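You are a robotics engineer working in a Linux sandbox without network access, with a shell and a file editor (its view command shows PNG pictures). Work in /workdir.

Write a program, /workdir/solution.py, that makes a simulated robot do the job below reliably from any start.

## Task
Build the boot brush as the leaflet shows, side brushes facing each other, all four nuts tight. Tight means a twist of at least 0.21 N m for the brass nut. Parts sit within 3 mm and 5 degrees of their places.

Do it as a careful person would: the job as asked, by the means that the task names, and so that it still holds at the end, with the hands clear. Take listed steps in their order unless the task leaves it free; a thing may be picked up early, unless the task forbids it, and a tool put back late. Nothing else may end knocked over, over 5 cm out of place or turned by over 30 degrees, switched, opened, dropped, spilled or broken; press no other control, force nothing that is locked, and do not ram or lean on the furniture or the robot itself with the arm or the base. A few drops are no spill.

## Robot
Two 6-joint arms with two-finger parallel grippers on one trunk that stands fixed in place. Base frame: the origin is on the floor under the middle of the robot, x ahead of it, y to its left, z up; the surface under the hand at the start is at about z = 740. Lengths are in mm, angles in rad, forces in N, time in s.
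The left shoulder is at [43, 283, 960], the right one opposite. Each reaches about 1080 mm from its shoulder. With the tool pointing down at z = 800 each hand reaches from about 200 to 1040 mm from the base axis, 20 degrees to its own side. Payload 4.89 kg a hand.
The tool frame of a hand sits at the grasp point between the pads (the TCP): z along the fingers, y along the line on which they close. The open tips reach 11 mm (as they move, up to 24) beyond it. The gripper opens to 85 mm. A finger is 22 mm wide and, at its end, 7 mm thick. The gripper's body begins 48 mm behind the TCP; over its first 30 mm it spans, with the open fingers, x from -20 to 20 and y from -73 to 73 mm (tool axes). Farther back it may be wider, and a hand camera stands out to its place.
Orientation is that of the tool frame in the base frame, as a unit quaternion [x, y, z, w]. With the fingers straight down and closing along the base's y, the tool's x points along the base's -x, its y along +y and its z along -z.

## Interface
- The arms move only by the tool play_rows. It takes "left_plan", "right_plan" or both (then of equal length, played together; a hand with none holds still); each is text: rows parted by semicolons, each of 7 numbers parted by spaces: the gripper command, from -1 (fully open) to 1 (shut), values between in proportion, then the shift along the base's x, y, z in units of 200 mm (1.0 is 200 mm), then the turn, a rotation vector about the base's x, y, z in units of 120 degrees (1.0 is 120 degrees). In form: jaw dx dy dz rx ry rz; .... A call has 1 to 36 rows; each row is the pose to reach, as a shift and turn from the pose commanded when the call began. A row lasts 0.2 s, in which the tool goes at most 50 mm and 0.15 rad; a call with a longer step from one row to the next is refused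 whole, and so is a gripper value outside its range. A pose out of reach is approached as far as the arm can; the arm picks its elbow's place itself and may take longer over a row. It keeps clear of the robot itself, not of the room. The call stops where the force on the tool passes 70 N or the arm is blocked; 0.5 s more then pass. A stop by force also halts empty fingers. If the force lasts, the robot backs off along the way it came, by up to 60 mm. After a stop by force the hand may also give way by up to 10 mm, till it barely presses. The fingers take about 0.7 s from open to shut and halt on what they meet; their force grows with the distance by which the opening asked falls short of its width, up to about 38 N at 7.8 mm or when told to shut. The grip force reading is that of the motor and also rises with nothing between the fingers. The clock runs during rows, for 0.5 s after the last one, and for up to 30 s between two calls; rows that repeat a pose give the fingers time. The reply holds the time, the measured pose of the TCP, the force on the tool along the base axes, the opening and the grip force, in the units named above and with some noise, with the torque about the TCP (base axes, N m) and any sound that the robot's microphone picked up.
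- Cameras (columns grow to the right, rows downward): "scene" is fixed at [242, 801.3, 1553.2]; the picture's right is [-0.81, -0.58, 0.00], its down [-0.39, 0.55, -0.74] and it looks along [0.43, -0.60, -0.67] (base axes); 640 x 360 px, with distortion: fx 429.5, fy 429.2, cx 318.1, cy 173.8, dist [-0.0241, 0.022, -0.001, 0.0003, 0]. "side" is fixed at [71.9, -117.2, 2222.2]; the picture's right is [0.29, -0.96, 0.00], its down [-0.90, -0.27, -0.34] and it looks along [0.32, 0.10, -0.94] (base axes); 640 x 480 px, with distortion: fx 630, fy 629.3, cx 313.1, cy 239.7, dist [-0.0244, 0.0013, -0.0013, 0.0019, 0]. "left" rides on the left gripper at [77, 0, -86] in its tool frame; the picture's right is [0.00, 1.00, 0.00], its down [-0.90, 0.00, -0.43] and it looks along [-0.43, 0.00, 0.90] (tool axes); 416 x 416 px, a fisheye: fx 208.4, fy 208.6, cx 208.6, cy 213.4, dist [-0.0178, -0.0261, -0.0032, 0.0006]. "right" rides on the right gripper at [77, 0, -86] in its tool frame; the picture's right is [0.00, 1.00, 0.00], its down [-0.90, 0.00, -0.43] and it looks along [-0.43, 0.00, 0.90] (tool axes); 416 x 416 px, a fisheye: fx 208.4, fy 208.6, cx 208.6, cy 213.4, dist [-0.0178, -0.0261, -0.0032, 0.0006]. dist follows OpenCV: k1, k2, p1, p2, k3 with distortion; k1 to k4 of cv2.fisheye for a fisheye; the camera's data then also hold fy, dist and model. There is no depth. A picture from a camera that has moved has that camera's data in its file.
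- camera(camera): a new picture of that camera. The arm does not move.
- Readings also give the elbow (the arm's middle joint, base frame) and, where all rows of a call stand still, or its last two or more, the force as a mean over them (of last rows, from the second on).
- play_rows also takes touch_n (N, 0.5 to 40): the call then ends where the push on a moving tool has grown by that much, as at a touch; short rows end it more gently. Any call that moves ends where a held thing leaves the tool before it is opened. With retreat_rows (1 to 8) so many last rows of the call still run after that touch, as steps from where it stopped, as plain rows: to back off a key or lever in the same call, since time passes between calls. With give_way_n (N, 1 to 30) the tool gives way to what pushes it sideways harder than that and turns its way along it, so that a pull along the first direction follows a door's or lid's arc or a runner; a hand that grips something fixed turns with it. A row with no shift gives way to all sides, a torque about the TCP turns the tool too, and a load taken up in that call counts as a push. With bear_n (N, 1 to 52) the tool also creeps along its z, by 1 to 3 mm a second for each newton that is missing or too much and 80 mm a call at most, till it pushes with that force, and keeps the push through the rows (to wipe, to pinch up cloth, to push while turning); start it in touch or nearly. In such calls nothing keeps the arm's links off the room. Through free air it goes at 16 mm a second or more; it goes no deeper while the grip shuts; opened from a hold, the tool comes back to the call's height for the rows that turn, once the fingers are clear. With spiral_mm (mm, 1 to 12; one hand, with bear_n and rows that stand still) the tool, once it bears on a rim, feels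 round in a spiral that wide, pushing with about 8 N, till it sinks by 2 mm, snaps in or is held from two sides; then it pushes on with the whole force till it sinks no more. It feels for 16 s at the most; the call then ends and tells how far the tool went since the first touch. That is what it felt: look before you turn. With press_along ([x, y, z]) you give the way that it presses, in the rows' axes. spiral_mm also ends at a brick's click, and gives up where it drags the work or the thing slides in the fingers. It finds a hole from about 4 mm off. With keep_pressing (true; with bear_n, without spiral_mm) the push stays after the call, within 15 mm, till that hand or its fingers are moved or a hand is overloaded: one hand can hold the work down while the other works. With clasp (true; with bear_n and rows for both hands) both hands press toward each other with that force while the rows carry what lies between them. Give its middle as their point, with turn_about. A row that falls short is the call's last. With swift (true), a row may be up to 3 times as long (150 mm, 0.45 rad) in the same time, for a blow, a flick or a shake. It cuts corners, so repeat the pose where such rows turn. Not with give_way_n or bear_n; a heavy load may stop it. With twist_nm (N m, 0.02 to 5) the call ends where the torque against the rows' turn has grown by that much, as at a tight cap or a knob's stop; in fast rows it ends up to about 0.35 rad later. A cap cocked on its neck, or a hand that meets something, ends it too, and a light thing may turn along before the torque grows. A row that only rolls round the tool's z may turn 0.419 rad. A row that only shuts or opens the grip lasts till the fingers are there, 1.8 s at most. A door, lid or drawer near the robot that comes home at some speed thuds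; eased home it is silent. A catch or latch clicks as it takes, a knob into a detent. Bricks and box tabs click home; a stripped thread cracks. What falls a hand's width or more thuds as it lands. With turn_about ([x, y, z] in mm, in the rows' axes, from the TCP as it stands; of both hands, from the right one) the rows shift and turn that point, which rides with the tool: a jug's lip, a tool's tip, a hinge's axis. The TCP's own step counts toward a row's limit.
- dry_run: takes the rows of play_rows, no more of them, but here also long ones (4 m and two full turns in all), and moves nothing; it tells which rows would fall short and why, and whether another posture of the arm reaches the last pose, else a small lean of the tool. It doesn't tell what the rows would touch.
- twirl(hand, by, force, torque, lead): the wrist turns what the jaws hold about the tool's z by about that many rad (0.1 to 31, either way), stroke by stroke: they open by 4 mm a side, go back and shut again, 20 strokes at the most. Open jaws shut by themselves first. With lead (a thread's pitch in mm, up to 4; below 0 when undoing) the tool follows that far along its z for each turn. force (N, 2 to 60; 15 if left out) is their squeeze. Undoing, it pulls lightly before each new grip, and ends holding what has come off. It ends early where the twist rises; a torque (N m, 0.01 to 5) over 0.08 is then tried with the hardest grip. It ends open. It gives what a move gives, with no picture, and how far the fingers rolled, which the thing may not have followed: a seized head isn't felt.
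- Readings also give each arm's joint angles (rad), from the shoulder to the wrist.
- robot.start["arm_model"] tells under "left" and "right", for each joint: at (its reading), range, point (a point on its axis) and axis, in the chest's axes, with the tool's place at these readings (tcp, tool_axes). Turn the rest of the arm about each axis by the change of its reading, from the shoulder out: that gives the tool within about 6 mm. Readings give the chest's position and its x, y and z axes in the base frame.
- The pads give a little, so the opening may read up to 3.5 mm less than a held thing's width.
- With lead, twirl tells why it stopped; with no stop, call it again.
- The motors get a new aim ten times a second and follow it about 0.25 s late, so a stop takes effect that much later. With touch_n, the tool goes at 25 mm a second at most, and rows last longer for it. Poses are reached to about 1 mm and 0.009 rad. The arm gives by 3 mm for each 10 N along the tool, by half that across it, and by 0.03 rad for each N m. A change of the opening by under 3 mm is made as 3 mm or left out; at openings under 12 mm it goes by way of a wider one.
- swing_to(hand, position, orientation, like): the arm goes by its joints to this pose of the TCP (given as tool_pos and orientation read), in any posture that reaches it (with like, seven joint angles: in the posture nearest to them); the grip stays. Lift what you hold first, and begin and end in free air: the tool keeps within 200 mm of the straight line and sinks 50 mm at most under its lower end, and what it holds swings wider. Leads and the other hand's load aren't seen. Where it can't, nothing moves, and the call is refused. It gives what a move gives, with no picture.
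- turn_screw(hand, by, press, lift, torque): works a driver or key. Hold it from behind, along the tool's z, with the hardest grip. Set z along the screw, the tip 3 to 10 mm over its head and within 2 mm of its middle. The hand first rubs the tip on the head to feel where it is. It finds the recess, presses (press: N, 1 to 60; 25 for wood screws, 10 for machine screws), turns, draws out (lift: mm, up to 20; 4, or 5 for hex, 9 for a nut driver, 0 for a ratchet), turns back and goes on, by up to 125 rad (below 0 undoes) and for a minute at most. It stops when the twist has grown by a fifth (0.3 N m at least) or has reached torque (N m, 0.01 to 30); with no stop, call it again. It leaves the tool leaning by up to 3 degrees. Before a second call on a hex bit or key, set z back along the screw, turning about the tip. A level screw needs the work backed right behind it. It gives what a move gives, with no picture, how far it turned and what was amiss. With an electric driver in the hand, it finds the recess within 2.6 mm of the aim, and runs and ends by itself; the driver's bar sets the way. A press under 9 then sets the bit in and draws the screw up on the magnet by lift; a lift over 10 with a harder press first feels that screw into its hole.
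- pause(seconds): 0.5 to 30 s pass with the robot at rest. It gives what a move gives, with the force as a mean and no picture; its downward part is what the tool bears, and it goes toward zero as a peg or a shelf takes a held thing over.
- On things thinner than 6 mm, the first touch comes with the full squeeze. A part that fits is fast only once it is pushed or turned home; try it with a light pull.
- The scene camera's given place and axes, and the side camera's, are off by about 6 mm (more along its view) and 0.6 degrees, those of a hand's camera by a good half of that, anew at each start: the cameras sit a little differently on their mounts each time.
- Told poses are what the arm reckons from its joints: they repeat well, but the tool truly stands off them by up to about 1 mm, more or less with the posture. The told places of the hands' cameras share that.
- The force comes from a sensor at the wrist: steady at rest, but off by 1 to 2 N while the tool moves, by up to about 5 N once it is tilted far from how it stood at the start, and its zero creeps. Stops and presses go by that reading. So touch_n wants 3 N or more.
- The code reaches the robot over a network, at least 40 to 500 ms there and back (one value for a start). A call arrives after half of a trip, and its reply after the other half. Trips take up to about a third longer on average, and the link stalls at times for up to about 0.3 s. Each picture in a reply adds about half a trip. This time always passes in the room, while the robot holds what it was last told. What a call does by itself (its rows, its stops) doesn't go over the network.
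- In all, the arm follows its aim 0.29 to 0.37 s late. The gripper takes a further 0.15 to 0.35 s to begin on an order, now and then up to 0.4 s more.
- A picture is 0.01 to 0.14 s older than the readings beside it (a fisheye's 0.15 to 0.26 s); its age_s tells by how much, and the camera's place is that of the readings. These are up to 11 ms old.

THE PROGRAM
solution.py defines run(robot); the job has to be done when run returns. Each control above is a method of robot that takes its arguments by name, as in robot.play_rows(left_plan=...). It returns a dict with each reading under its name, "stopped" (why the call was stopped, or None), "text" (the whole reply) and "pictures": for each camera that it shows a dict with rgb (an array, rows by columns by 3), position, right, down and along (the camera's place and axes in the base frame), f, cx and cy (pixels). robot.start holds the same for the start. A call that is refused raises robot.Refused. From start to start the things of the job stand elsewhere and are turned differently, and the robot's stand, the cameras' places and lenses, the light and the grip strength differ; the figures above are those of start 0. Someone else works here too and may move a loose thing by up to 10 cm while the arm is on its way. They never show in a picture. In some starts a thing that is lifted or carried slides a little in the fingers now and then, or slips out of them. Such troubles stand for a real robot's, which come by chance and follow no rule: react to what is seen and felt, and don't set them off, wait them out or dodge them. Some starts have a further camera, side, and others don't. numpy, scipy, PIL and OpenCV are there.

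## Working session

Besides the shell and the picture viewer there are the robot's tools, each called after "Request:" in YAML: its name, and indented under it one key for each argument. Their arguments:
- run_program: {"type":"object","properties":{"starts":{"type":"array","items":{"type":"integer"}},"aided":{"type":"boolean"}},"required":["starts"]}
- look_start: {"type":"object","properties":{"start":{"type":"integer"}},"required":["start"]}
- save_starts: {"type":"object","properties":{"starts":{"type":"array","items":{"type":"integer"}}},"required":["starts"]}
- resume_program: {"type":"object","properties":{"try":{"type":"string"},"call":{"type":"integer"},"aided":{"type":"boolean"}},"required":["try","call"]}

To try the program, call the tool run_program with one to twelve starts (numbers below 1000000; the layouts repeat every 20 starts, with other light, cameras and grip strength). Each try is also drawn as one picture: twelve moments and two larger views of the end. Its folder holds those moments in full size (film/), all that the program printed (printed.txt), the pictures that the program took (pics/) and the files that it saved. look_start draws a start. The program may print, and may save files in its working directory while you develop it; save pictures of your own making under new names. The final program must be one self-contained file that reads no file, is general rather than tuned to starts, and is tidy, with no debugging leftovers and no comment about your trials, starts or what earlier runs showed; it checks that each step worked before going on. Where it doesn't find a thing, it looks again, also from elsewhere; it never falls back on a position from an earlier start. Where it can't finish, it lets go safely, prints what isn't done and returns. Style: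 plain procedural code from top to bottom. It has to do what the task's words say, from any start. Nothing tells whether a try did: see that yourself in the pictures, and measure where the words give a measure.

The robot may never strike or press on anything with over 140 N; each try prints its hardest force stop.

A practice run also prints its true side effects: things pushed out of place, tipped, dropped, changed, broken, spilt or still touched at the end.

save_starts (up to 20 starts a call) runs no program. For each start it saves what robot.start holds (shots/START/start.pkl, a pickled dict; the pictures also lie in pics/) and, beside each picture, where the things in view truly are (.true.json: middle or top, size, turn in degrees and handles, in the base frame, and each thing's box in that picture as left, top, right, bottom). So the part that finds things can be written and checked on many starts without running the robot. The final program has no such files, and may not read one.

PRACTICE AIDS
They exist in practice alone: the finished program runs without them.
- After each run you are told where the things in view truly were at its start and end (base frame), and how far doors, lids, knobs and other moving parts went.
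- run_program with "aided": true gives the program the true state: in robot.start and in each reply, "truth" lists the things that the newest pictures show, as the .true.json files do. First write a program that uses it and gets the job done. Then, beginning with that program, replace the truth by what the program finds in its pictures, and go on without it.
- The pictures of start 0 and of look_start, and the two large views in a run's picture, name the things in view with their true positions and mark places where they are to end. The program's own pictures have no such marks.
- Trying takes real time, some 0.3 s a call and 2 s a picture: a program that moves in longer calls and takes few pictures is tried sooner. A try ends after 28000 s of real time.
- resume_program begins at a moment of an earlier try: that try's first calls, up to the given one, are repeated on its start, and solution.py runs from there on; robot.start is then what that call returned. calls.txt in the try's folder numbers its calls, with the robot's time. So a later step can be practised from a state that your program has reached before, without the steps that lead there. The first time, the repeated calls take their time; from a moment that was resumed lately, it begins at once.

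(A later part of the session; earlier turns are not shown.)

```bash
cd /workdir && cat src/20_vision.py
```

```text
# ---------------------------------------------------------------- pictures

def nominal_mount():
    """The hand camera's axes (right, down, along) and place in the hand's frame."""
    mount = frame(-77, 0, 86)
    mount[:3, :3] = [[0, 0.90316, 0.4293], [1, 0, 0], [0, 0.4293, -0.90316]]
    return mount


def make_view(arm, picture, hand, gap):
    """A hand camera's picture, its colours scaled so that the table looks alike in all."""
    rgb = picture["rgb"].astype(np.float32)
    red, green, blue = np.moveaxis(rgb, -1, 0)
    table = (blue > 1.12 * red + 6) & (green > red) & (blue > 50)
    if table.sum() > 500:
        rgb *= (TABLE_COLOUR / np.median(rgb[table], 0)).astype(np.float32)
    hand = hand.copy()
    axes = np.c_[picture["right"], picture["down"], picture["along"]]
    hand[:3, :3] = Rotation.from_matrix(axes @ nominal_mount()[:3, :3].T).as_matrix()
    return SimpleNamespace(
        arm=arm, rgb=rgb, hand=hand, gap=gap, held=[], dist=np.array(picture["dist"]),
        focal=np.array([picture["f"], picture["fy"]]), middle=np.array([picture["cx"], picture["cy"]]))


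def project(view, points):
    """Pixels of points that are given in the camera's frame."""
    across = norm(points[..., :2], axis=-1) + 1e-9
    angle = np.arctan2(across, points[..., 2])
    bend = np.polyval([*view.dist[::-1], 1], np.minimum(angle, 1.3) ** 2)
    return points[..., :2] * (angle * bend / across)[..., None] * view.focal + view.middle


def sample(image, pixels, mode=cv2.INTER_LINEAR):
    pixels = pixels.astype(np.float32)
    return cv2.remap(image, pixels[..., 0], pixels[..., 1], mode)


def in_picture(view, pixels):
    size = np.array(view.rgb.shape[1::-1])
    return norm(pixels - size / 2, axis=-1) < 0.47 * size.min()


def grown(boxes, by):
    return [(middle, half + by) for middle, half in boxes]


def finger_boxes(job, view):
    return boxes_at(inv(job.mount[view.arm]), grown(hand_boxes(view.gap), 1.5))


def own_boxes(job, view):
    """What the hand and its load put in the way of its camera, in the camera's frame."""
    return finger_boxes(job, view) + boxes_at(inv(job.mount[view.arm]), grown(view.held, 2))


def camera_pose(job, view):
    return view.hand @ job.mount[view.arm]


def materials(rgb):
    """For each material, how much each pixel looks like it, from 0 to 1."""
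    red, green, blue = np.moveaxis(rgb, -1, 0)
    total = red + green + blue + 6
    warm, yellow, light = (red - blue) / total, (green - (red + blue) / 2) / total, total / 3

    def over(value, low, high):
        return np.clip((value - low) / (high - low), 0, 1)

    wood = over(warm, 0.0, 0.08) * over(yellow, 0.04, 0.02)
    grey = over(warm, -0.11, -0.075) * over(warm, 0.09, 0.04)
    return {
        "table": over(warm, -0.06, -0.11) * over(light, 30, 50),
        "steel": grey * over(light, 100, 140),
        "paper": over(warm, -0.08, -0.04) * over(warm, 0.14, 0.09) * over(light, 90, 125),
        "brass": over(warm, 0.03, 0.12) * over(yellow, 0.015, 0.04),
        "beech": wood * over(yellow, -0.03, -0.015) * over(light, 70, 100),
        "board": wood * over(yellow, -0.005, -0.02) * over(light, 40, 58),
        "bristle": wood * over(warm, 0.1, 0.17) * over(light, 85, 62),
        "black": over(warm, -0.1, -0.05) * over(warm, 0.2, 0.13) * over(light, 60, 42),
    }


# ---------------------------------------------------------------- fitting a shape to its edges

def contour(edges, pose):
    """Where the edges run as the camera sees them, the way out from them, and which can show."""
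    corner, face, side = edges[:, :3], edges[:, 3:6], edges[:, 6:9]
    sight = unit(inv(pose)[:3, 3] - corner)
    facing, siding = ((normal * sight).sum(1, keepdims=True) for normal in (face, side))
    bulge = unit(np.where(facing * siding < 0, abs(siding) * face + abs(facing) * side, side))
    sharp = edges[:, 10:11] > 0
    shows = np.where(sharp, facing > 0.1, facing * siding < 0)
    return corner + edges[:, 11:] * (bulge - face - side), np.where(facing > 0, side, face), shows[:, 0]


def find_edges(view, shape, pose, blockers, reach):
    """Seek the shape's edges within reach pixels of where its pose in the camera puts them.

    Returns the points met, their pixels, the way out in the picture, and for all that were
    sought whether they were met and whether they bound the shape's length and its width.
    """
    edges = shape.edges
    points, outward, shows = contour(edges, pose)
    pixels = project(view, moved(pose, points))
    outside = moved(pose, edges[:, :3] + 1.2 * (edges[:, 3:6] + edges[:, 6:9]))
    shows &= in_picture(view, pixels) & ~hidden(outside, blockers + grown(boxes_at(pose, shape.boxes), -0.2))
    edges, points, outward, pixels = edges[shows], points[shows], outward[shows], pixels[shows]
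    if not len(edges):
        return points, pixels, pixels, np.zeros((0, 3), bool)
    tangent, out = (unit(project(view, moved(pose, points + 0.1 * way)) - pixels)
                    for way in (np.cross(edges[:, 3:6], edges[:, 6:9]), outward))
    normal = tangent[:, ::-1] * [1, -1]
    normal *= np.sign((out * normal).sum(1))[:, None]

    blur = max(0.65, reach / 3.5)
    rim = int(10 * blur)
    steps = np.arange(-4 * reach - rim, 4 * reach + rim + 1) / 4
    grid = pixels[:, None] + normal[:, None] * steps[:, None]
    colours = sum(sample(view.rgb, grid + s * tangent[:, None], cv2.INTER_CUBIC) for s in (-0.7, 0.7)) / 2
    red, blue, shade = colours[..., 0], colours[..., 2], edges[:, 9:10].astype(int)
    profile = np.choose(shade, [red, red - 0.63 * blue, np.minimum(red, blue), -blue])
    fall = -4 * gaussian_filter1d(profile, 4 * blur, axis=1, order=1)
    before, after = np.roll(fall, 1, 1), np.roll(fall, -1, 1)
    table_beyond = np.roll(blue > 1.15 * red + 3, -int(4 * blur + 4), 1)
    peak = ((fall > before) & (fall >= after) & (fall * blur > 2.3) & (abs(steps) <= reach)
            & (table_beyond | (shade != UNBLUE)))
    best = np.arange(len(edges)), (peak * fall / (1 + 0.7 * (steps / reach) ** 2)).argmax(1)
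    offset = steps[best[1]] + ((before - after) / (8 * (before - 2 * fall + after) - 1e-9))[best]
    met, way = peak[best], abs(edges[:, 3:5] + edges[:, 6:8])
    return points[met], (pixels + normal * offset[:, None])[met], normal[met], np.c_[met, way > 0.6]


def fit_edges(views, shape, placing, blockers, spread, reaches):
    """Fit the parameters of placing(x, view), the shape's pose in that view's camera.

    spread is how far each parameter is expected to be from zero. Returns the
    parameters and the match: the share of the edges in view that were met within a pixel,
    lengthwise or across, whichever is less.
    """
    spread = np.array(spread, float)
    x = np.zeros(len(spread))
    for reach in reaches:
        found = [find_edges(view, shape, placing(x, view), blocks, reach)
                 for view, blocks in zip(views, blockers)]

        def misses(at):
            return np.concatenate([((project(view, moved(placing(at, view), points)) - pixels) * normal).sum(1)
                                   for view, (points, pixels, normal, _) in zip(views, found)])

        miss = misses(x)
        slope = np.stack([(misses(x + d) - miss) / 1e-3 for d in np.diag(spread) * 1e-3], 1)
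        step = np.zeros(len(x))
        for _ in range(6):
            weight = 1 / (1 + ((miss + slope @ step) / (0.25 * reach)) ** 2)
            step = -np.linalg.solve(slope.T @ (slope * weight[:, None]) + np.eye(len(x)),
                                    slope.T @ (miss * weight) + x / spread)
        x = x + step * spread
    met, *groups = np.concatenate([f[3] for f in found]).T
    met[met.copy()] = np.abs(misses(x)) < 1
    return x, min(met[group].sum() / max(6, group.sum()) for group in groups)


def scene_boxes(job, without=()):
    return [b for thing in job.things if not any(thing is t for t in without) and thing.holder is None
            for b in boxes_at(thing.pose, SHAPES[thing.kind].boxes)]


def blockers_of(job, view, thing):
    others = grown(scene_boxes(job, [thing]), 1)
    return own_boxes(job, view) + boxes_at(inv(camera_pose(job, view)), others)


def fit_standing(job, views, thing, reaches=(7, 4, 2.5, 1.5, 1.5), spread=(10, 10, 0.05, 0.15)):
    """Refine the place and heading of a thing that stands level. Returns its pose and the match."""
    def placing(x, view):
        return inv(camera_pose(job, view)) @ frame(*x[:3]) @ thing.pose @ frame(yaw=x[3])

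    x, match = fit_edges(views, SHAPES[thing.kind], placing,
                         [blockers_of(job, view, thing) for view in views], spread, reaches)
    return frame(*x[:3]) @ thing.pose @ frame(yaw=x[3]), match


def fit_held(job, view, thing, spread, reaches=(9, 5, 2.5, 1.5, 1.5)):
    """Refine the pose of a thing in the hand, where it can slide and swing between the pads."""
    def placing(x, _):
        return inv(job.mount[view.arm]) @ frame(*x) @ thing.pose

    x, match = fit_edges([view], SHAPES[thing.kind], placing, [finger_boxes(job, view)], spread, reaches)
    return frame(*x) @ thing.pose, match


def fit_mount(job, views, base):
    """Fit the base's pose together with the true seat of the camera that took the views."""
    arm = views[0].arm

    def placing(x, view):
        return inv(camera_pose(job, view) @ frame(*x[4:])) @ frame(*x[:3]) @ base.pose @ frame(yaw=x[3])

    x, match = fit_edges(views, SHAPES["base"], placing, [blockers_of(job, view, base) for view in views],
                         [10, 10, 5, 0.1, 3, 3, 3, 0.007, 0.007, 0.007], (9, 6, 4, 2.5, 1.5, 1.5))
    return frame(*x[:3]) @ base.pose @ frame(yaw=x[3]), job.mount[arm] @ frame(*x[4:]), match


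# ---------------------------------------------------------------- finding things

CELL = 2.5
GRID = np.meshgrid(np.arange(180, 1100, CELL), np.arange(-780, 820, CELL))


def plan_maps(job, views, height):
    """Maps of each material at this height over the table, and of where the air is free."""
    xs, ys = GRID[0][0], GRID[1][:, 0]
    grid = np.stack([*GRID, np.full(GRID[0].shape, job.table + height)], -1)
    sums, weights = {}, np.full(grid.shape[:2], 1e-3, np.float32)
    free = np.zeros(grid.shape[:2], np.float32)
    for view in views:
        camera = camera_pose(job, view)
        near = np.s_[slice(*np.searchsorted(ys, camera[1, 3] + np.array([-420, 420]))),
                     slice(*np.searchsorted(xs, camera[0, 3] + np.array([-420, 420])))]
        points = moved(inv(camera), grid[near])
        pixels = project(view, points)
        steep = (camera[2, 3] - job.table - height) / norm(points, axis=-1)
        weight = sample(view.clear, pixels) * np.clip((steep - 0.66) / 0.34, 0, 1) ** 2
        for name, likeness in view.materials.items():
            seen = sample(likeness, pixels)
            sums.setdefault(name, np.zeros_like(free))[near] += weight * seen
            if name == "table":
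                free[near] = np.maximum(free[near], seen * (weight > 0.02))
        weights[near] += weight
    return {name: total / weights for name, total in sums.items()}, free


def mark_materials(job, view):
    """Add to a view the materials that it shows and the pixels that the hand leaves clear."""
    view.materials = materials(cv2.GaussianBlur(view.rgb, (0, 0), 0.7))
    rows, columns = np.indices(view.rgb.shape[:2])
    view.clear = in_picture(view, np.stack([columns, rows], -1)).astype(np.float32)
    for part in own_boxes(job, view):
        hull = cv2.convexHull(project(view, skin([part], 12)).round().astype(np.int32))
        cv2.fillConvexPoly(view.clear, hull, 0)


def stencil(rectangles, yaw, x, y, margin):
    """How far each of the cells x, y lies in the rectangles, grown by the margin and turned by yaw."""
    along, across = x * np.cos(yaw) + y * np.sin(yaw), y * np.cos(yaw) - x * np.sin(yaw)
    inside = [np.minimum.reduce([along - x0, x1 - along, across - y0, y1 - across])
              for x0, x1, y0, y1 in rectangles]
    return np.clip((np.max(inside, 0) + margin) / CELL + 0.5, 0, 1).astype(np.float32)


def candidates(maps, shape):
    """The places where the maps look most like the shape from above: score, x, y, yaw."""
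    rectangles = [face[1] for face in shape.faces]
    radius = int(max(np.hypot(max(-r[0], r[1]), max(-r[2], r[3])) for r in rectangles) / CELL) + 7
    cells = np.meshgrid(*[np.arange(-radius, radius + 1) * CELL] * 2)
    free = maps[min(face[2] for face in shape.faces)][1]
    best, best_yaw = np.zeros_like(free), np.zeros_like(free)

    def mean_under(image, mask):
        return np.maximum(cv2.filter2D(image, -1, mask / mask.sum(), borderType=cv2.BORDER_CONSTANT), 0)

    for yaw in np.radians(shape.yaws):
        shares = [mean_under(maps[height][0][material], stencil([bounds], yaw, *cells, -1.5))
                  for material, bounds, height in shape.faces]
        score = np.sqrt(np.min(shares, 0) * np.mean(shares, 0))
        if all(face[0] != "table" for face in shape.faces):
            score *= mean_under(free, stencil(rectangles, yaw, *cells, 10) - stencil(rectangles, yaw, *cells, 2.5)) ** 2
        best_yaw[score > best] = yaw
        best = np.maximum(best, score)
    found = []
    for _ in range(shape.count + 3):
        at = np.unravel_index(best.argmax(), best.shape)
        x, y = GRID[0][at], GRID[1][at]
        found.append((best[at], x, y, best_yaw[at]))
        best *= 1 - stencil(rectangles, best_yaw[at], GRID[0] - x, GRID[1] - y, 10)
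    return found


def nearest_views(job, views, pose, count=3):
    return sorted(views, key=lambda view: norm((camera_pose(job, view) @ frame(z=80) - pose)[:2, 3]))[:count]


def overlaps(job, thing):
    """Whether the thing would stand inside another one."""
    others = scene_boxes(job, [thing])
    return distance(skin(boxes_at(thing.pose, grown(SHAPES[thing.kind].boxes, -2)), 6), others) < 0


def missing(job, kind):
    return SHAPES[kind].count - sum(thing.kind == kind for thing in job.things)


def find_things(job, views, kinds):
    """Add to the known things those of these kinds that are missing and that the views show."""
    shapes = {kind: SHAPES[kind] for kind in kinds if missing(job, kind)}
    for view in views:
        mark_materials(job, view)
    maps = {height: plan_maps(job, views, height)
            for height in {face[2] for shape in shapes.values() for face in shape.faces}}
    found = []
    for kind, shape in shapes.items():
        for score, x, y, yaw in candidates(maps, shape):
            for flip in shape.flips:
                thing = SimpleNamespace(kind=kind, pose=frame(x, y, job.table, yaw) @ flip, holder=None, seat=None)
                if score > 0.1 and not overlaps(job, thing):
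                    thing.pose, match = fit_standing(job, nearest_views(job, views, thing.pose), thing)
                    found.append((match * score ** 0.3, thing))
    for merit, thing in sorted(found, key=lambda entry: -entry[0]):
        if merit > 0.35 and missing(job, thing.kind) and not overlaps(job, thing):
            job.things.append(thing)
```

```bash
cd /workdir && cat src/30_motion.py
```

```text
# ---------------------------------------------------------------- moving the arms

class Trouble(Exception):
    """A step did not work out."""


def hand_pose(job, arm):
    pose = frame(*job.read[arm + "_tool_pos"])
    pose[:3, :3] = Rotation.from_quat(job.read[arm + "_orientation"]).as_matrix() @ np.diag([-1.0, 1, -1])
    return pose


def gap_of(job, arm):
    return job.read[arm + "_finger_gap"]


def play(job, arm, poses, **options):
    """Play the poses as rows. Returns why the robot stopped short, or None."""
    for first in range(0, len(poses), 20):
        aim, rows = job.aim[arm], []
        for pose in poses[first:first + 20]:
            turn = Rotation.from_matrix(pose[:3, :3] @ aim[:3, :3].T).as_rotvec() / (2 * np.pi / 3)
            rows.append(" ".join(f"{v:.5f}" for v in (job.jaw[arm], *(pose - aim)[:3, 3] / 200, *turn)))
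        job.read = job.robot.play_rows(**{arm + "_plan": ";".join(rows)}, **options)
        if job.read["stopped"]:
            job.aim[arm] = hand_pose(job, arm)
            return job.read["stopped"]
        job.aim[arm] = pose
    return None


def set_gap(job, arm, gap):
    """Open the fingers to this gap; at 0 they shut with their whole force."""
    job.jaw[arm] = float(np.clip(1 - gap / 42.6, -1, 1))
    play(job, arm, [job.aim[arm]])


def azimuth(arm, position):
    """The direction in which the arm stretches to hold its hand over this position."""
    x, y = position[0] - 60, position[1] - ARMS[arm] * 420
    return np.arctan2(y, x) + ARMS[arm] * np.arcsin(min(1, 133 / np.hypot(x, y)))


def wrist_turn(arm, pose):
    return wrap(coords(pose)[3] - azimuth(arm, pose[:3, 3]))


def between(arm, start, end, step=45.0):
    """Row poses along the straight line, the wrist turning within its range."""
    a, b = coords(start), coords(end)
    a[3], b[3] = wrist_turn(arm, start), wrist_turn(arm, end)
    swing = abs(b[3] - a[3] + azimuth(arm, b) - azimuth(arm, a)) + norm(b[4:] - a[4:])
    count = int(max(norm(b[:3] - a[:3]) / step, swing / 0.12)) + 1
    rows = a + (b - a) * np.arange(1, count + 1)[:, None] / count
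    return [frame(*row[:3], row[3] + azimuth(arm, row), *row[4:]) for row in rows]


def move(job, arm, *goals, step=45.0, rest=0):
    """Go through the goals in straight lines, through air that should be free."""
    poses = [job.aim[arm]]
    for goal in goals:
        if len(poses) == 1 or not np.allclose(goal, poses[-1]):
            poses += between(arm, poses[-1], goal, step)
    stopped = play(job, arm, poses[1:] + poses[-1:] * rest)
    if stopped or norm((hand_pose(job, arm) - poses[-1])[:3, 3]) > 4:
        job.aim[arm] = hand_pose(job, arm)
        raise Trouble(f"the {arm} hand did not get through: {stopped or 'out of reach'}")


def held_by(job, arm):
    return next((thing for thing in job.things if thing.holder == arm), None)


def load_boxes(job, arm):
    thing = held_by(job, arm)
    return boxes_at(thing.pose, SHAPES[thing.kind].boxes) if thing else []


def take_view(job, arm):
    picture = job.robot.camera(camera=arm)["pictures"][arm]
    view = make_view(arm, picture, hand_pose(job, arm), gap_of(job, arm))
    view.held = load_boxes(job, arm)
    return view


# ---------------------------------------------------------------- keeping clear

def stretch(arm, pose):
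    """How far the wrist is from the shoulder when the hand has this pose."""
    wrist = moved(pose, (0, 0, 242)) - (60, ARMS[arm] * 420, 960)
    return np.hypot(np.sqrt(max(wrist[0] ** 2 + wrist[1] ** 2 - 133 ** 2, 0)) - 100, wrist[2])


def in_reach(arm, pose, spare=15):
    return 150 < stretch(arm, pose) < 817 - spare and abs(wrist_turn(arm, pose)) < 2.85


def hand_skin(gap, load=()):
    return np.r_[skin(hand_boxes(gap) + list(load), 6), skin(WRIST_BOXES, 9)]


FOREARM_SKIN = skin([box(-160, 45, -55, 190, 182, 300)], 20)


def clearance(arm, pose, points, obstacles):
    """The least distance of the hand's points and of the forearm from the obstacles, 60 at most."""
    forearm = frame(*moved(pose, (0, 0, 242)), azimuth(arm, pose[:3, 3])) @ frame(z=-242)
    points = np.r_[moved(pose, points), moved(forearm, FOREARM_SKIN * (1, ARMS[arm], 1))]
    low, high = points.min(0) - 60, points.max(0) + 60
    least = 60.0
    for middle, half in obstacles:
        extent = np.abs(middle[:3, :3]) @ half
        if (middle[:3, 3] + extent > low).all() and (middle[:3, 3] - extent < high).all():
            near = points[(np.abs(points - middle[:3, 3]) < extent + least).all(1)]
            if len(near):
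                least = min(least, distance(near, [(middle, half)]))
    return least


def at_height(pose, z):
    return raised(pose, z - pose[2, 3])


def lowest_level(job, arm, start, end, low, points):
    """The lowest height from low up at which the hand gets from start to end with room to spare."""
    obstacles = scene_boxes(job)
    for z in np.arange(low, job.table + 480, 15):
        first, last = at_height(start, z), at_height(end, z)
        if not (in_reach(arm, first, 5) and in_reach(arm, last, 5)):
            break
        if all(clearance(arm, pose, points, obstacles) > 20 for pose in between(arm, first, last, 25)):
            return z
    return None


def travel(job, arm, goal, rest=0):
    """Go up, across and down to the goal, if need be by way of a place nearer to the robot."""
    start, points = job.aim[arm], hand_skin(gap_of(job, arm), load_boxes(job, arm))
    if norm((goal - start)[:2]) < 1.5:
        return move(job, arm, goal, rest=rest)
    z = lowest_level(job, arm, start, goal, max(start[2, 3], goal[2, 3]), points)
    if z:
        return move(job, arm, at_height(start, z), at_height(goal, z), goal, rest=rest)
    for x in (650, 500, 380):
        for y in (start[1, 3], goal[1, 3], ARMS[arm] * 250):
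            hub = frame(x, y, 0, azimuth(arm, (x, y)) + (wrist_turn(arm, start) + wrist_turn(arm, goal)) / 2)
            z = lowest_level(job, arm, start, hub, start[2, 3], points)
            then = z and lowest_level(job, arm, hub, goal, goal[2, 3], points)
            if then:
                return move(job, arm, at_height(start, z), at_height(hub, z), at_height(hub, then),
                            at_height(goal, then), goal, rest=rest)
    raise Trouble(f"no clear way for the {arm} hand")


def park(job, arm):
    goal = frame(480, ARMS[arm] * 520, job.table + 310)
    if norm((job.aim[arm] - goal)[:3, 3]) > 5:
        travel(job, arm, goal)


def make_room(job, arm):
    """Take the other hand out of this one's way."""
    park(job, next(other for other in ARMS if other != arm))


def lower(job, arm, goal, force, step=2.0):
    """Go slowly to the goal and stop at a touch. Returns how far above the goal the hand is."""
    play(job, arm, between(arm, job.aim[arm], goal, step), touch_n=force)
    return hand_pose(job, arm)[2, 3] - goal[2, 3]
```

```bash
cd /workdir && cat src/40_job.py; cat dev/wrap.py; cat dev/build.sh; ls dev
```

```text
# ---------------------------------------------------------------- looking round

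def thing_of(job, kind):
    return next(thing for thing in job.things if thing.kind == kind)


def survey(job, shift=0.0):
    """Pictures of the whole table from above, by both hands."""
    views = []
    for arm, side in ARMS.items():
        make_room(job, arm)
        for x, y in ((470, 520), (750, 520), (750, 300), (730, 90), (470, 90), (470, 300)):
            travel(job, arm, frame(x - shift, side * (y - shift), job.table + 315), rest=2)
            views.append(take_view(job, arm))
    return views


def calibrate(job, arm):
    """Find how the camera sits on the hand, from views all round the base."""
    base, views = thing_of(job, "base"), []
    x, y, _ = moved(base.pose, (0, -14, 0))
    make_room(job, arm)
    for yaw, back, height, pitch in ((-2, 0, 210, 0), (-1, 20, 260, 0.3), (0, 0, 210, 0), (0, 90, 220, -0.45),
                                     (1, 20, 260, 0.3), (2, 0, 210, 0)):
        pose = frame(x, y, job.table + height, yaw + azimuth(arm, (x, y))) @ frame(-back, pitch=pitch)
        if in_reach(arm, pose):
            travel(job, arm, pose, rest=3)
            views.append(take_view(job, arm))
    pose, mount, match = fit_mount(job, views, base)
    if match < 0.7:
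        raise Trouble("the base does not look as it should")
    base.pose, job.mount[arm] = pose, mount


# ---------------------------------------------------------------- picking up

# grip: the hand's place on the part. width: what lies between the fingers. turns: the
# headings of the hand on the part. entry: how far over its seat the part first meets its
# guides. short: how far over its seat the fingers have to let it go. guides: points that
# have to line up.
HANDLING = {
    "sole brush": SimpleNamespace(grip=(0, 0, 28), back=8, width=36, turns=(0, 180), entry=10, short=0, guides=35),
    "heel bar": SimpleNamespace(grip=(0, 0, 32), back=0, width=16, turns=(0, 180), entry=16, short=0, guides=45),
    "cheek": SimpleNamespace(grip=(0, -8.5, 99), back=0, width=15, turns=(0, 180), entry=130, short=0, guides=55),
    "side brush": SimpleNamespace(grip=(0, 0, 61), back=0, width=72, turns=(90, 270), entry=60, short=17, guides=36),
    "top rail": SimpleNamespace(grip=(0, 0, 25.5), back=0, width=32, turns=(0, 180), entry=25, short=0, guides=55),
    "nut": SimpleNamespace(grip=(0, 0, 26.5), back=0, width=30, turns=range(0, 360, 45), entry=17, short=0, guides=0),
}


def grips(kind):
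    how = HANDLING[kind]
    return [frame(*how.grip, np.radians(turn)) @ frame(how.back) for turn in how.turns]


def open_gap(kind):
    """The opening with which the fingers go down round a part."""
    return 27 if kind == "cheek" else min(85, HANDLING[kind].width + 14)


def room_at(job, arm, pose, gap, load=(), without=()):
    """The hand's clearance on its way straight down to the pose; below zero if it is out of reach."""
    if not (in_reach(arm, pose) and in_reach(arm, raised(pose, 60))):
        return -50
    points, obstacles = hand_skin(gap, load), scene_boxes(job, without)
    return min(clearance(arm, raised(pose, height), points, obstacles) for height in (0, 30, 60, 100))


def look_at(job, arm, thing, poses):
    """Measure where a thing stands from those of the poses that the hand can take."""
    views, points = [], hand_skin(gap_of(job, arm), load_boxes(job, arm))
    for pose in poses:
        if in_reach(arm, pose) and clearance(arm, pose, points, scene_boxes(job)) > 20:
            travel(job, arm, pose, rest=3)
            views.append(take_view(job, arm))
    if not views:
        raise Trouble(f"no view of the {thing.kind}")
    pose, match = fit_standing(job, views, thing)
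    if match < 0.35:
        raise Trouble(f"the {thing.kind} is not where it was")
    put_at(job, thing, pose)
    return views


def put_at(job, thing, pose):
    """Note a thing's new pose; what is built on the base goes along with it."""
    if thing.kind == "base":
        for other in job.things:
            if other.seat is not None:
                other.pose = pose @ inv(thing.pose) @ other.pose
    thing.pose = pose


def pick(job, arm, thing, grip):
    how = HANDLING[thing.kind]
    make_room(job, arm)
    set_gap(job, arm, 85)
    above = raised(thing.pose @ grip, 65)
    look_at(job, arm, thing, [above @ frame(60, z=30), above @ frame(z=60), above])
    goal = thing.pose @ grip
    travel(job, arm, raised(goal, 65))
    set_gap(job, arm, open_gap(thing.kind))
    if lower(job, arm, goal, 6, 4) > 2:
        raise Trouble(f"the fingers met something on their way down to the {thing.kind}")
    land(job, arm, goal, [(0, 0, 0)], 0.5)
    set_gap(job, arm, 0)
    if abs(gap_of(job, arm) - how.width) > 3.5:
        raise Trouble(f"the fingers did not close on the {thing.kind}")
    x, _, z, _, pitch, _ = coords(inv(hand_pose(job, arm)) @ thing.pose @ grip)
    thing.pose, thing.holder = frame(x, 0, z, pitch=pitch) @ inv(grip), arm
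    thing.pose, match = fit_held(job, take_view(job, arm), thing, (2, 0.1, 0.05, 0.002, 1e-4, 1e-4), (5, 2.5, 1.5, 1.5))
    move(job, arm, raised(goal, 25), step=15, rest=2)
    measure_load(job, arm, take_view(job, arm))


def measure_load(job, arm, view):
    thing = held_by(job, arm)
    return fit_held(job, view, thing, (2, 0.1, 2, 0.002, 0.03, 0.002))[0]


# ---------------------------------------------------------------- fitting a part

def land(job, arm, goal, points, within):
    """Come down on the goal again and again till these points of the hand are within so much of it."""
    aim = goal
    for attempt in range(10):
        move(job, arm, *[raised(aim, 3)] * (attempt > 0), aim, rest=1)
        miss = (moved(hand_pose(job, arm), points) - moved(goal, points))[:, :2]
        if norm(miss, axis=1).max() < within * (1 + 0.1 * attempt):
            break
        error = coords(hand_pose(job, arm)) - coords(goal)
        aim = frame(*(coords(aim) - 0.4 * np.r_[error[:2], 0, wrap(error[3]), 0, 0]))


def search_pattern(guides):
    """Shifts of a part to try in turn, nearest first."""
    shifts = [frame()]
    for radius, count in ((0.6, 6), (1.2, 10), (1.8, 14)):
        shifts += [frame(radius * np.cos(a), radius * np.sin(a)) for a in np.arange(count) * 2 * np.pi / count]
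        if guides:
            shifts += [frame(yaw=sign * radius / guides) for sign in (-1, 1)]
    return shifts


def enter(job, arm, thing, seat):
    """Feel the held part onto its guides with light touches, lifting it between them."""
    how = HANDLING[thing.kind]
    guides = moved(thing.pose, [(-how.guides, 0, 0), (how.guides, 0, 0)])
    for shift in search_pattern(how.guides):
        goal = seat @ shift @ frame(z=how.entry + 1.5) @ inv(thing.pose)
        land(job, arm, goal, guides, 0.3)
        start = job.aim[arm]
        for depth in (3.2, 5, 7.5):
            play(job, arm, [raised(start, -depth)] * 2)
            if (hand_pose(job, arm) - job.aim[arm])[2, 3] > 2.2:
                break
        else:
            return
        move(job, arm, start)
    raise Trouble(f"the {thing.kind} did not go on")


def seat_pose(job, seat):
    return thing_of(job, "base").pose @ seat


def press(job, arm, goal, force):
    """Bear down toward the goal with about this force. Returns how far above it the hand stays."""
    lower(job, arm, raised(goal, -1), 8)
    for _ in range(12):
        give = (hand_pose(job, arm) - job.aim[arm])[2, 3]
        if give > 0.3 * force or hand_pose(job, arm)[2, 3] < goal[2, 3] - 3:
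            break
        play(job, arm, [raised(job.aim[arm], -2)] * 2)
    play(job, arm, [at_height(job.aim[arm], hand_pose(job, arm)[2, 3] - 0.5)])
    return hand_pose(job, arm)[2, 3] - goal[2, 3]


def place(job, arm, thing, seat):
    how, base = HANDLING[thing.kind], thing_of(job, "base")

    def over(height):
        return seat_pose(job, seat) @ frame(z=height) @ inv(thing.pose)

    target = base
    if thing.kind == "side brush":
        target = min((t for t in job.things if t.kind == "cheek"), key=lambda t: norm((t.pose - over(0))[:2, 3]))
    high = over(max(STUD_TOP + 25 - seat[2, 3], how.entry + 25))
    views = look_at(job, arm, target, [high @ frame(y=45), high])
    on_target = seat if target is base else frame(0, 5.5, 45)
    move(job, arm, target.pose @ on_target @ frame(z=how.entry + 12) @ inv(thing.pose), step=25, rest=3)
    views.append(take_view(job, arm))
    measure_load(job, arm, views[-1])
    put_at(job, target, fit_standing(job, views, target, (2.5, 1.5, 1.5), (1, 1, 0.05, 0.005))[0])
    goal = target.pose @ on_target
    enter(job, arm, thing, goal)
    end = at_height(job.aim[arm], over(how.short)[2, 3])
    if (lower(job, arm, end, 8) if how.short else press(job, arm, end, 12)) > 2:
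        raise Trouble(f"the {thing.kind} did not go all the way down")
    set_gap(job, arm, how.width + 5)
    thing.pose, thing.holder, thing.seat = goal, None, seat
    move(job, arm, raised(job.aim[arm], 45), step=15)
    if how.short:
        set_gap(job, arm, 0)
        take_view(job, arm)
        press(job, arm, at_height(job.aim[arm], goal[2, 3] + 59 + tip_reach(0)), 12)
        move(job, arm, raised(job.aim[arm], 45), step=15)


def fit_nut(job, arm, thing, seat):
    how, base = HANDLING[thing.kind], thing_of(job, "base")

    def over(height):
        return seat_pose(job, seat) @ frame(z=height) @ inv(thing.pose)

    high = over(how.entry + 25)
    look_at(job, arm, base, [high @ frame(y=45), high @ frame(45), high])
    land(job, arm, over(how.entry + 2), [thing.pose[:3, 3]], 0.25)
    lower(job, arm, over(how.entry - 6), 3, 0.7)
    for _ in range(6):
        job.read = job.robot.twirl(hand=arm, by=31, lead=1.25, torque=0.3)
        job.aim[arm] = hand_pose(job, arm)
        if job.read["stopped"]:
            break
    job.jaw[arm] = 1 - gap_of(job, arm) / 42.6
    thing.pose, thing.holder, thing.seat = seat_pose(job, seat), None, seat
    move(job, arm, raised(job.aim[arm], 45), step=15)


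def strain(arm, pose):
    """How awkward a pose is for the arm."""
    return 0.7 * abs(wrist_turn(arm, pose)) + max(0, stretch(arm, pose) - 650) / 25


def choose(job, kind, seats):
    """The loose part, the arm, the grip and the seat that leave the hand most room."""
    how, ways = HANDLING[kind], []
    spins = {"cheek": [0], "side brush": [0], "nut": range(0, 360, 90)}.get(kind, [0, 180])
    for arm in ARMS:
        for grip in grips(kind):
            ends = []
            for index, seat in enumerate(seats):
                for spin in spins:
                    turned = seat @ frame(yaw=np.radians(spin))
                    end = seat_pose(job, turned) @ frame(z=how.short) @ grip
                    if in_reach(arm, raised(end, how.entry + 30 - how.short)):
                        room = room_at(job, arm, end, how.width + 5)
                        ends.append((min(room, 8) - strain(arm, raised(end, how.entry)), index, turned))
            for thing in job.things:
                if ends and thing.kind == kind and thing.seat is None:
                    start = thing.pose @ grip
                    room = room_at(job, arm, start, open_gap(kind), without=[thing])
                    merit, index, turned = max(ends, key=lambda end: end[0])
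                    if room > 3:
                        merit += min(room, 12) - strain(arm, raised(start, 100))
                        ways.append((merit, thing, arm, grip, index, turned))
    return max(ways, key=lambda way: way[0])[1:] if ways else None


STEPS = [
    ("sole brush", [frame(0, 0, BOARD_TOP)]),
    ("sole brush", [frame(0, y, BOARD_TOP) for y in (-52, 52)]),
    ("heel bar", [frame(0, -97, BOARD_TOP)]),
    ("cheek", [frame(100 * side, 0, BOARD_TOP, side * np.pi / 2) for side in (-1, 1)]),
    ("side brush", [frame(94.5 * side, 0, BOARD_TOP + 45, side * np.pi / 2) for side in (-1, 1)]),
    ("top rail", [frame(100 * side, 0, BOARD_TOP + 105, np.pi / 2) for side in (-1, 1)]),
    ("nut", [frame(x, y, BOARD_TOP + 113) for x, y in STUDS]),
]


def run(robot):
    job = SimpleNamespace(robot=robot, read=robot.start, table=740.0, things=[],
                          mount={arm: nominal_mount() for arm in ARMS}, jaw={arm: -1.0 for arm in ARMS})
    job.aim = {arm: hand_pose(job, arm) for arm in ARMS}
    for arm in ARMS:
        move(job, arm, at_height(job.aim[arm], max(job.aim[arm][2, 3], job.table + 315)))
    views = survey(job)
    find_things(job, views, ["base"])
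    for arm in reversed(ARMS):
        calibrate(job, arm)
    find_things(job, views, SHAPES)
    for kind, seats in STEPS:
        seats = list(seats)
        while seats:
            thing, arm, grip, index, seat = choose(job, kind, seats)
            pick(job, arm, thing, grip)
            (fit_nut if kind == "nut" else place)(job, arm, thing, seat)
            del seats[index]
    for arm in ARMS:
        park(job, arm)


# ---- dev logging
import pickle, traceback, copy
np.set_printoptions(suppress=True, precision=2, linewidth=220)
_V = []
_J = []
def _log(*a):
    j = _J[0] if _J else None
    print('[%4.0f]' % (j.read['time_s'] if j else 0), *a)
def _c(P):
    c = coords(P); c[3:] = np.degrees(c[3:]); return c
def _wrap(name, after=None, before=None):
    f = globals()[name]
    def g(*a, **k):
        if not _J and hasattr(a[0], 'robot'): _J.append(a[0])
        s = before(*a, **k) if before else None
        r = f(*a, **k)
        if after: after(r, s, *a, **k)
        return r
    globals()[name] = g
def _view(r, s, job, arm):
    r.id = len(_V); r.time = job.read['time_s']; r.things = copy.deepcopy(job.things)
    v = copy.copy(r); v.rgb = np.clip(r.rgb, 0, 255).astype(np.uint8); v.fits = r.fits = []; _V.append(v)
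_wrap('take_view', _view)
def _fs(r, s, job, views, thing, *a, **k):
    if _FIND: return
    for v in views: v.fits.append((thing.kind, r[0], False))
    _log('  fit', thing.kind, 'v', [v.id for v in views], 'd', _c(inv(thing.pose) @ r[0])[:4], 'm %.2f' % r[1])
_FIND = []
_wrap('fit_standing', _fs)
def _fh(r, s, job, view, thing, *a, **k):
    view.fits.append((thing.kind, r[0], True))
    _log('  held', thing.kind, 'v', view.id, 'd', _c(r[0] @ inv(thing.pose)), 'm %.2f' % r[1], 'gap', view.gap)
_wrap('fit_held', _fh)
def _ft(r, s, job, *a):
    _FIND.clear(); _log('found', [(t.kind, *(int(round(v)) for v in _c(t.pose)[[0, 1, 3]])) for t in job.things if not any(t is u for u in s)], 'missing', [k for k in SHAPES if missing(job, k)])
_wrap('find_things', _ft, lambda job, *a: _FIND.append(1) or list(job.things))
_wrap('fit_mount', lambda r, s, job, views, base: _log('mount', views[0].arm, len(views), _c(r[0])[:4], _c(inv(nominal_mount()) @ r[1]), '%.2f' % r[2]))
_wrap('pick', None, lambda job, arm, t, grip: _log('PICK', arm, t.kind, _c(t.pose)[[0, 1, 3]], 'grip', _c(grip)[3].round()))
_wrap('place', None, lambda job, arm, t, seat: _log('PLACE', arm, t.kind, _c(seat)[:4]))
_wrap('lower', lambda r, s, job, arm, *a, **k: r > 1.6 and _log('  lower left %.1f' % r, 'F', job.read[arm + '_wrist_force'], 'stop' if job.read['stopped'] else ''))
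_N = [0]
def _play(r, s, job, arm, poses, **k):
    _N[0] += 1
    if r and 'as was asked' not in r: _log('  STOP', r)
    if _ENTER and len(poses) == 2 and poses[0] is poses[1] and not _LAND:
        _ENTER[-1] = _ENTER[-1].split('>')[0] + '>%.1f' % (hand_pose(job, arm)[2, 3] - _ENTER[0])
_ENTER = []; _LAND = []
_wrap('play', _play)
def _land(r, s, job, arm, goal, points, within):
    _LAND.clear()
    if _ENTER:
        e = _c(inv(_G[0]) @ hand_pose(job, arm)); _ENTER.append('(%.1f %.1f %.1f n%d)' % (e[0], e[1], e[3], _N[0] - s))
_wrap('land', _land, lambda *a: _LAND.append(1) or _N[0])
_G = []
_enter = enter
def enter(job, arm, thing, seat):
    _G[:] = [seat @ frame(z=HANDLING[thing.kind].entry) @ inv(thing.pose)]; _ENTER[:] = [_G[0][2, 3]]
    try: return _enter(job, arm, thing, seat)
    finally:
        _log('  probes', len(_ENTER) - 1, *(_ENTER[1:] if len(_ENTER) < 6 else _ENTER[1:3] + ['..'] + _ENTER[-2:])); _ENTER.clear()
_wrap('press', lambda r, s, job, arm, *a: _log('  press left %.1f' % r))
_run = run
class _R:
    def __init__(s, r): s.r = r
    def __getattr__(s, n):
        if n != 'twirl': return getattr(s.r, n)
        def tw(**k):
            r = s.r.twirl(**k); a = k['hand']
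            _log('  twirl', k, r[a + '_tool_pos'], r[a + '_wrist_force'], r[a + '_finger_gap'], '|', r['stopped'], '|', [l for l in r['text'].split('\n') if not l.startswith(('left', 'right', 'chest', 'time'))], [k for k in r if not k.startswith(('left', 'right', 'chest', 'time'))])
            return r
        return tw
def run(robot):
    try: _run(_R(robot))
    except Exception: print(traceback.format_exc()[-450:])
    finally:
        if _J: pickle.dump(dict(views=_V, mount=_J[0].mount, things=_J[0].things), open('log.pkl', 'wb'))
        print('\n' * 3 + ' ' * 2500)
cd /workdir; cat src/*.py > solution.py; [ "$1" = final ] || cat dev/wrap.py >> solution.py; python3 -c "exec(open('/workdir/solution.py').read())" && wc -l solution.py
ba1.py
ba_base.py
build.sh
cam.py
collect.py
colstat.py
e_head.py
lib0.py
m.png
m2.png
meas.py
meas2.py
meas3.py
mont.py
pr.sh
sv.py
t_det.py
t_find.py
t_find2.py
t_fit.py
t_fit2.py
truth.py
v1_solution.py
vl.py
vv.py
wrap.py
x1.py
x2.py
x3.py
x4.py
```

```bash
cd /workdir && cat dev/t_find.py dev/t_find2.py dev/t_det.py dev/truth.py dev/e_head.py dev/pr.sh dev/sv.py; ls runs; ls runs/014_start0 runs/008* | head -60; ls shots
```

```text
exec(open('/workdir/dev/t_det.py').read().rsplit('if __na'+'me__',1)[0])
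SYM={'sole brush':np.pi,'heel bar':np.pi,'top rail':np.pi,'nut':1e-9}
def score_things(job,T):
    out=[]
    for k,P in T:
        c=[t for t in job.things if t.kind==k]
        if not c: out.append(k+' MISSING'); continue
        t=min(c,key=lambda t:norm((t.pose-P)[:2,3])); e=coords(inv(P)@t.pose); p=SYM.get(k,2*np.pi)
        a=np.degrees((e[3]+p/2)%p-p/2); d=norm(e[:2])
        if d>2.5 or abs(a)>2: out.append('%s d%.0f a%.0f'%(k,d,a))
    return out
_c=candidates
def candidates(maps,shape):
    r=_c(maps,shape); print('    ',[k for k in SHAPES if SHAPES[k] is shape][0],np.array([c[0] for c in r]),end=''); return r
if __name__=='__main__':
  for f in sorted(glob.glob('/workdir/runs/008_*/log.pkl')):
    job,V,L=load(f); s=f.split('start')[1].split('/')[0]; T=[true_pose(t) for t in things(s)]
    t0=time.time(); sv=[v for v in V if v.tag=='survey']; find_things(job,sv,['base']); base=job.things[0]
    for arm in ARMS: base.pose,job.mount[arm],m=fit_mount(job,[v for v in V if v.tag=='calib' and v.arm==arm],base)
    find_things(job,sv,SHAPES)
    print('\n',s,len(job.things),score_things(job,T),round(time.time()-t0,1),[coords(t.pose)[:4] for t in job.things if t.kind=='leaflet'])
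exec(open('/workdir/dev/t_find.py').read().rsplit('if __na'+'me__',1)[0])
for s in sys.argv[2:]:
    job,V,L=load('/workdir/runs/008_start%s/log.pkl'%s); T=[true_pose(t) for t in things(s)]
    base=SimpleNamespace(kind='base',pose=[P for k,P in T if k=='base'][0],holder=None); job.things=[base]
    for arm in ARMS: base.pose,job.mount[arm],m=fit_mount(job,[v for v in V if v.tag=='calib' and v.arm==arm],base)
    sv=[v for v in V if v.tag=='survey']
    for v in sv: mark_materials(job,v)
    for k in sys.argv[1].split(','):
        sh=SHAPES[k]; maps={h:plan_maps(job,sv,h) for h in {fc[2] for fc in sh.faces}}
        print(s,k,[coords(P)[[0,1,3]] for kk,P in T if kk==k])
        for sc,x,y,yaw in _c(maps,sh):
            t=SimpleNamespace(kind=k,pose=frame(x,y,740,yaw),holder=None)
            P,m=fit_standing(job,nearest_views(job,sv,t.pose),t)
            print('   %.2f'%sc,x,y,round(yaw,2),'->',coords(P)[[0,1,3]],'%.2f'%m,overlaps(job,t))
import sys,glob,pickle,time
exec(open('/workdir/src/10_shapes.py').read()); exec(open('/workdir/src/20_vision.py').read())
sys.path.insert(0,'/workdir/dev')
from truth import things
np.set_printoptions(suppress=True,precision=2,linewidth=200)
NM={'boot brush base':'base','wooden cheek':'cheek','brass nut':'nut','boot brush leaflet':'leaflet'}
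def true_pose(t):
    k=NM.get(t['name'],t['name']); T=frame(*t['centre'][:2],740,np.radians(t['yaw']))
    off={'base':frame(y=14),'cheek':frame(yaw=np.pi/2),'top rail':frame(yaw=np.pi/2),'side brush':frame(16,yaw=np.pi/2),'leaflet':frame(y=-96.5,yaw=np.pi/2)}.get(k,np.eye(4))
    return k,T@off
def load(f):
    L=pickle.load(open(f,'rb')); job=SimpleNamespace(table=740.,mount={a:nominal_mount() for a in ARMS},things=[])
    V=[make_view(l['arm'],l['pic'],l['hand'],l['gap']) for l in L]
    for v,l in zip(V,L): v.tag=l['tag']
    return job,V,L
if __name__=='__main__':
  for f in sorted(glob.glob('/workdir/runs/008_*/log.pkl')):
    job,V,L=load(f); s=f.split('start')[1].split('/')[0]; T=[true_pose(t) for t in things(s)]
    t0=time.time(); sv=[v for v in V if v.tag=='survey']
    for v in sv: mark_materials(job,v)
    maps={h:plan_maps(job,sv,h) for h in {fc[2] for sh in SHAPES.values() for fc in sh.faces}}
    print('==',s,round(time.time()-t0,1))
    for k,sh in SHAPES.items():
        yaws={'nut':[0],'leaflet':np.radians(np.arange(-30,31,2))}.get(k,np.radians(np.arange(0,360 if k in('cheek','side brush') else 180,5)))
        c=candidates(maps,sh.faces,yaws,sh.count+1)
        out=[]
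        for sc,x,y,yaw in c:
            e=[(np.hypot(P[0,3]-x,P[1,3]-y),np.degrees(wrap(coords(P)[3]-yaw))) for kk,P in T if kk==k] or [(0,0)]
            out.append('%.2f d%.0f a%.0f'%(sc,*min(e)))
        print('  ',k,' | '.join(out))
    print(round(time.time()-t0,1))
import json,glob,pickle,sys
def things(s):
    out={}
    for f in glob.glob(f'/workdir/shots/{s}/pics/*.true.json'):
        for t in json.load(open(f))['things']:
            out[(t['name'],tuple(t['centre']))]=t
    return sorted(out.values(),key=lambda t:t['name'])
if __name__=='__main__':
  for s in range(20):
    d=pickle.load(open(f'/workdir/shots/{s}/start.pkl','rb'))
    print('==',s,list(d['pictures']),d['left_tool_pos'],d['right_tool_pos'],d['chest position'])
    for t in things(s):
        print('  ',t['name'],t['centre'],t['size'],t['yaw'],t['tilt'],t['foot_top_z'],{k:v for k,v in t.items() if k not in('name','centre','size','yaw','tilt','foot_top_z','box')} or '')
import pickle
for _f in ('10_shapes','20_vision','30_motion'): exec(open('/workdir/src/%s.py'%_f).read())
np.set_printoptions(suppress=True,precision=2,linewidth=200)
NM={'boot brush base':'base','wooden cheek':'cheek','brass nut':'nut','boot brush leaflet':'leaflet'}
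def true_pose(t):
    k=NM.get(t['name'],t['name']); T=frame(*t['centre'][:2],740,np.radians(t['yaw']))
    off={'base':frame(y=14),'cheek':frame(yaw=np.pi/2),'top rail':frame(yaw=np.pi/2),'side brush':frame(16,yaw=np.pi/2),'leaflet':frame(y=-96.5,yaw=np.pi/2)}.get(k,np.eye(4))
    return k,T@off
LOG=[]
def new_job(robot):
    job=SimpleNamespace(robot=robot,read=robot.start,table=740.,mount={a:nominal_mount() for a in ARMS},things=[],jaw={a:-1. for a in ARMS})
    job.aim={a:hand_pose(job,a) for a in ARMS}
    job.things=[SimpleNamespace(kind=k,pose=P,holder=None) for k,P in map(true_pose,robot.start['truth'])]
    return job
def shot(job,arm,tag,**kw):
    v=take_view(job,arm); v.tag=tag; v.other=hand_pose(job,'left' if arm=='right' else 'right'); v.__dict__.update(kw); LOG.append(v); return v
def save(job):
    pickle.dump(dict(views=LOG,mount=job.mount,things=job.things),open('log.pkl','wb'))
def park(job,a):
    q=coords(job.aim[a]); q[2]=1050; move(job,a,frame(*q),frame(480,ARMS[a]*520,1050))
def calib(job,a):
    base=[t for t in job.things if t.kind=='base'][0]; b=moved(base.pose,[0,-13,0]); vs=[]
    move(job,a,frame(b[0],b[1],1050))
    for yaw,back,z,pitch in ((0,0,950,0),(-120,0,950,0),(-60,20,1000,0.3),(60,20,1000,0.3),(120,0,950,0),(0,90,960,-0.45)):
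        y=np.radians(yaw)
        move(job,a,frame(b[0]-back*np.cos(y),b[1]-back*np.sin(y),z,y,pitch,0),rest=3); vs.append(shot(job,a,'calib'))
    base.pose,job.mount[a],m=fit_mount(job,vs,base); print('calib',a,coords(base.pose),m)
def rep(job,a,tag):
    r=job.read; print('%-14s'%tag,'t%.1f'%r['time_s'],'pos',np.array(r[a+'_tool_pos']),'d',(hand_pose(job,a)-job.aim[a])[:3,3],'F',r[a+'_wrist_force'],r.get(a+'_mean force',''),'T',r[a+'_torque'],'gap',r[a+'_finger_gap'],r[a+'_finger_force'],r['stopped'] or '')
d=$(ls -d /workdir/runs/*_start$1 | tail -1); cut -c1-${2:-230} $d/printed.txt | grep -v '^\s*$'
# usage: sv.py start cols scale half id id ...   (half=208 → whole picture)
import sys,glob
A=sys.argv; __name__='m'
exec(open('/workdir/dev/vv.py').read())
d=A[1] if '/' in A[1] else sorted(glob.glob('/workdir/runs/*_start%s'%A[1]))[-1]
job,V=loadrun(d); cols,scale,half=int(A[2]),float(A[3]),int(A[4]); ims=[]
for spec in A[5:]:
    p=spec.split(':'); v=V[int(p[0])]; v.rgb=v.rgb.astype(np.float32); job.things=v.things
    c=np.array([int(q) for q in p[1].split(',')]) if len(p)>1 else np.array([208,208])
    x0,y0=np.clip(c-half,0,416-2*half)
    im=img(v,scale,(x0,y0,x0+2*half,y0+2*half),1.15)
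    for kind,pose,held in v.fits:
        if held: P=inv(job.mount[v.arm])@pose; bl=finger_boxes(job,v)
        else:
            P=inv(camera_pose(job,v))@pose
            t=min([t for t in v.things if t.kind==kind and t.holder is None],key=lambda t:norm((t.pose-pose)[:3,3])); put=t.pose; bl=blockers_of(job,v,t)
        q,px,n,cnt=find_edges(v,SHAPES[kind],P,bl,2)
        if len(q):
            for a,b in zip(project(v,moved(P,q)),px):
                cv2.circle(im,tuple(np.round((a-[x0,y0]+.5)*scale-.5).astype(int)),1,(0,255,0),-1)
                cv2.circle(im,tuple(np.round((b-[x0,y0]+.5)*scale-.5).astype(int)),1 if scale>2 else 0,(255,0,0),-1)
    cv2.putText(im,p[0],(4,16),0,.6,(255,255,0),2); ims.append(im)
sheet(ims,cols)
002_start8
003_start17
004_start17
006_start17
007_start17
008_start0
008_start1
008_start15
008_start2
008_start3
008_start8
009_start0
010_start0
011_start0
012_start0
013_start0
014_start0
runs/008_start0:
calls.txt
film
film.png
log.pkl
pics
printed.txt
solution.py

runs/008_start1:
calls.txt
film
film.png
log.pkl
pics
printed.txt
solution.py

runs/008_start15:
calls.txt
film
film.png
log.pkl
pics
printed.txt
solution.py

runs/008_start2:
calls.txt
film
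film.png
log.pkl
pics
printed.txt
solution.py

runs/008_start3:
calls.txt
film
film.png
log.pkl
pics
printed.txt
solution.py

runs/008_start8:
calls.txt
film
film.png
log.pkl
pics
printed.txt
solution.py

runs/014_start0:
calls.txt
film
film.png
log.pkl
pics
0
1
10
104
11
12
125
13
14
146
15
16
167
17
18
188
19
2
20
209
230
251
272
293
3
314
335
356
377
398
4
41
419
5
6
62
7
8
83
9
```

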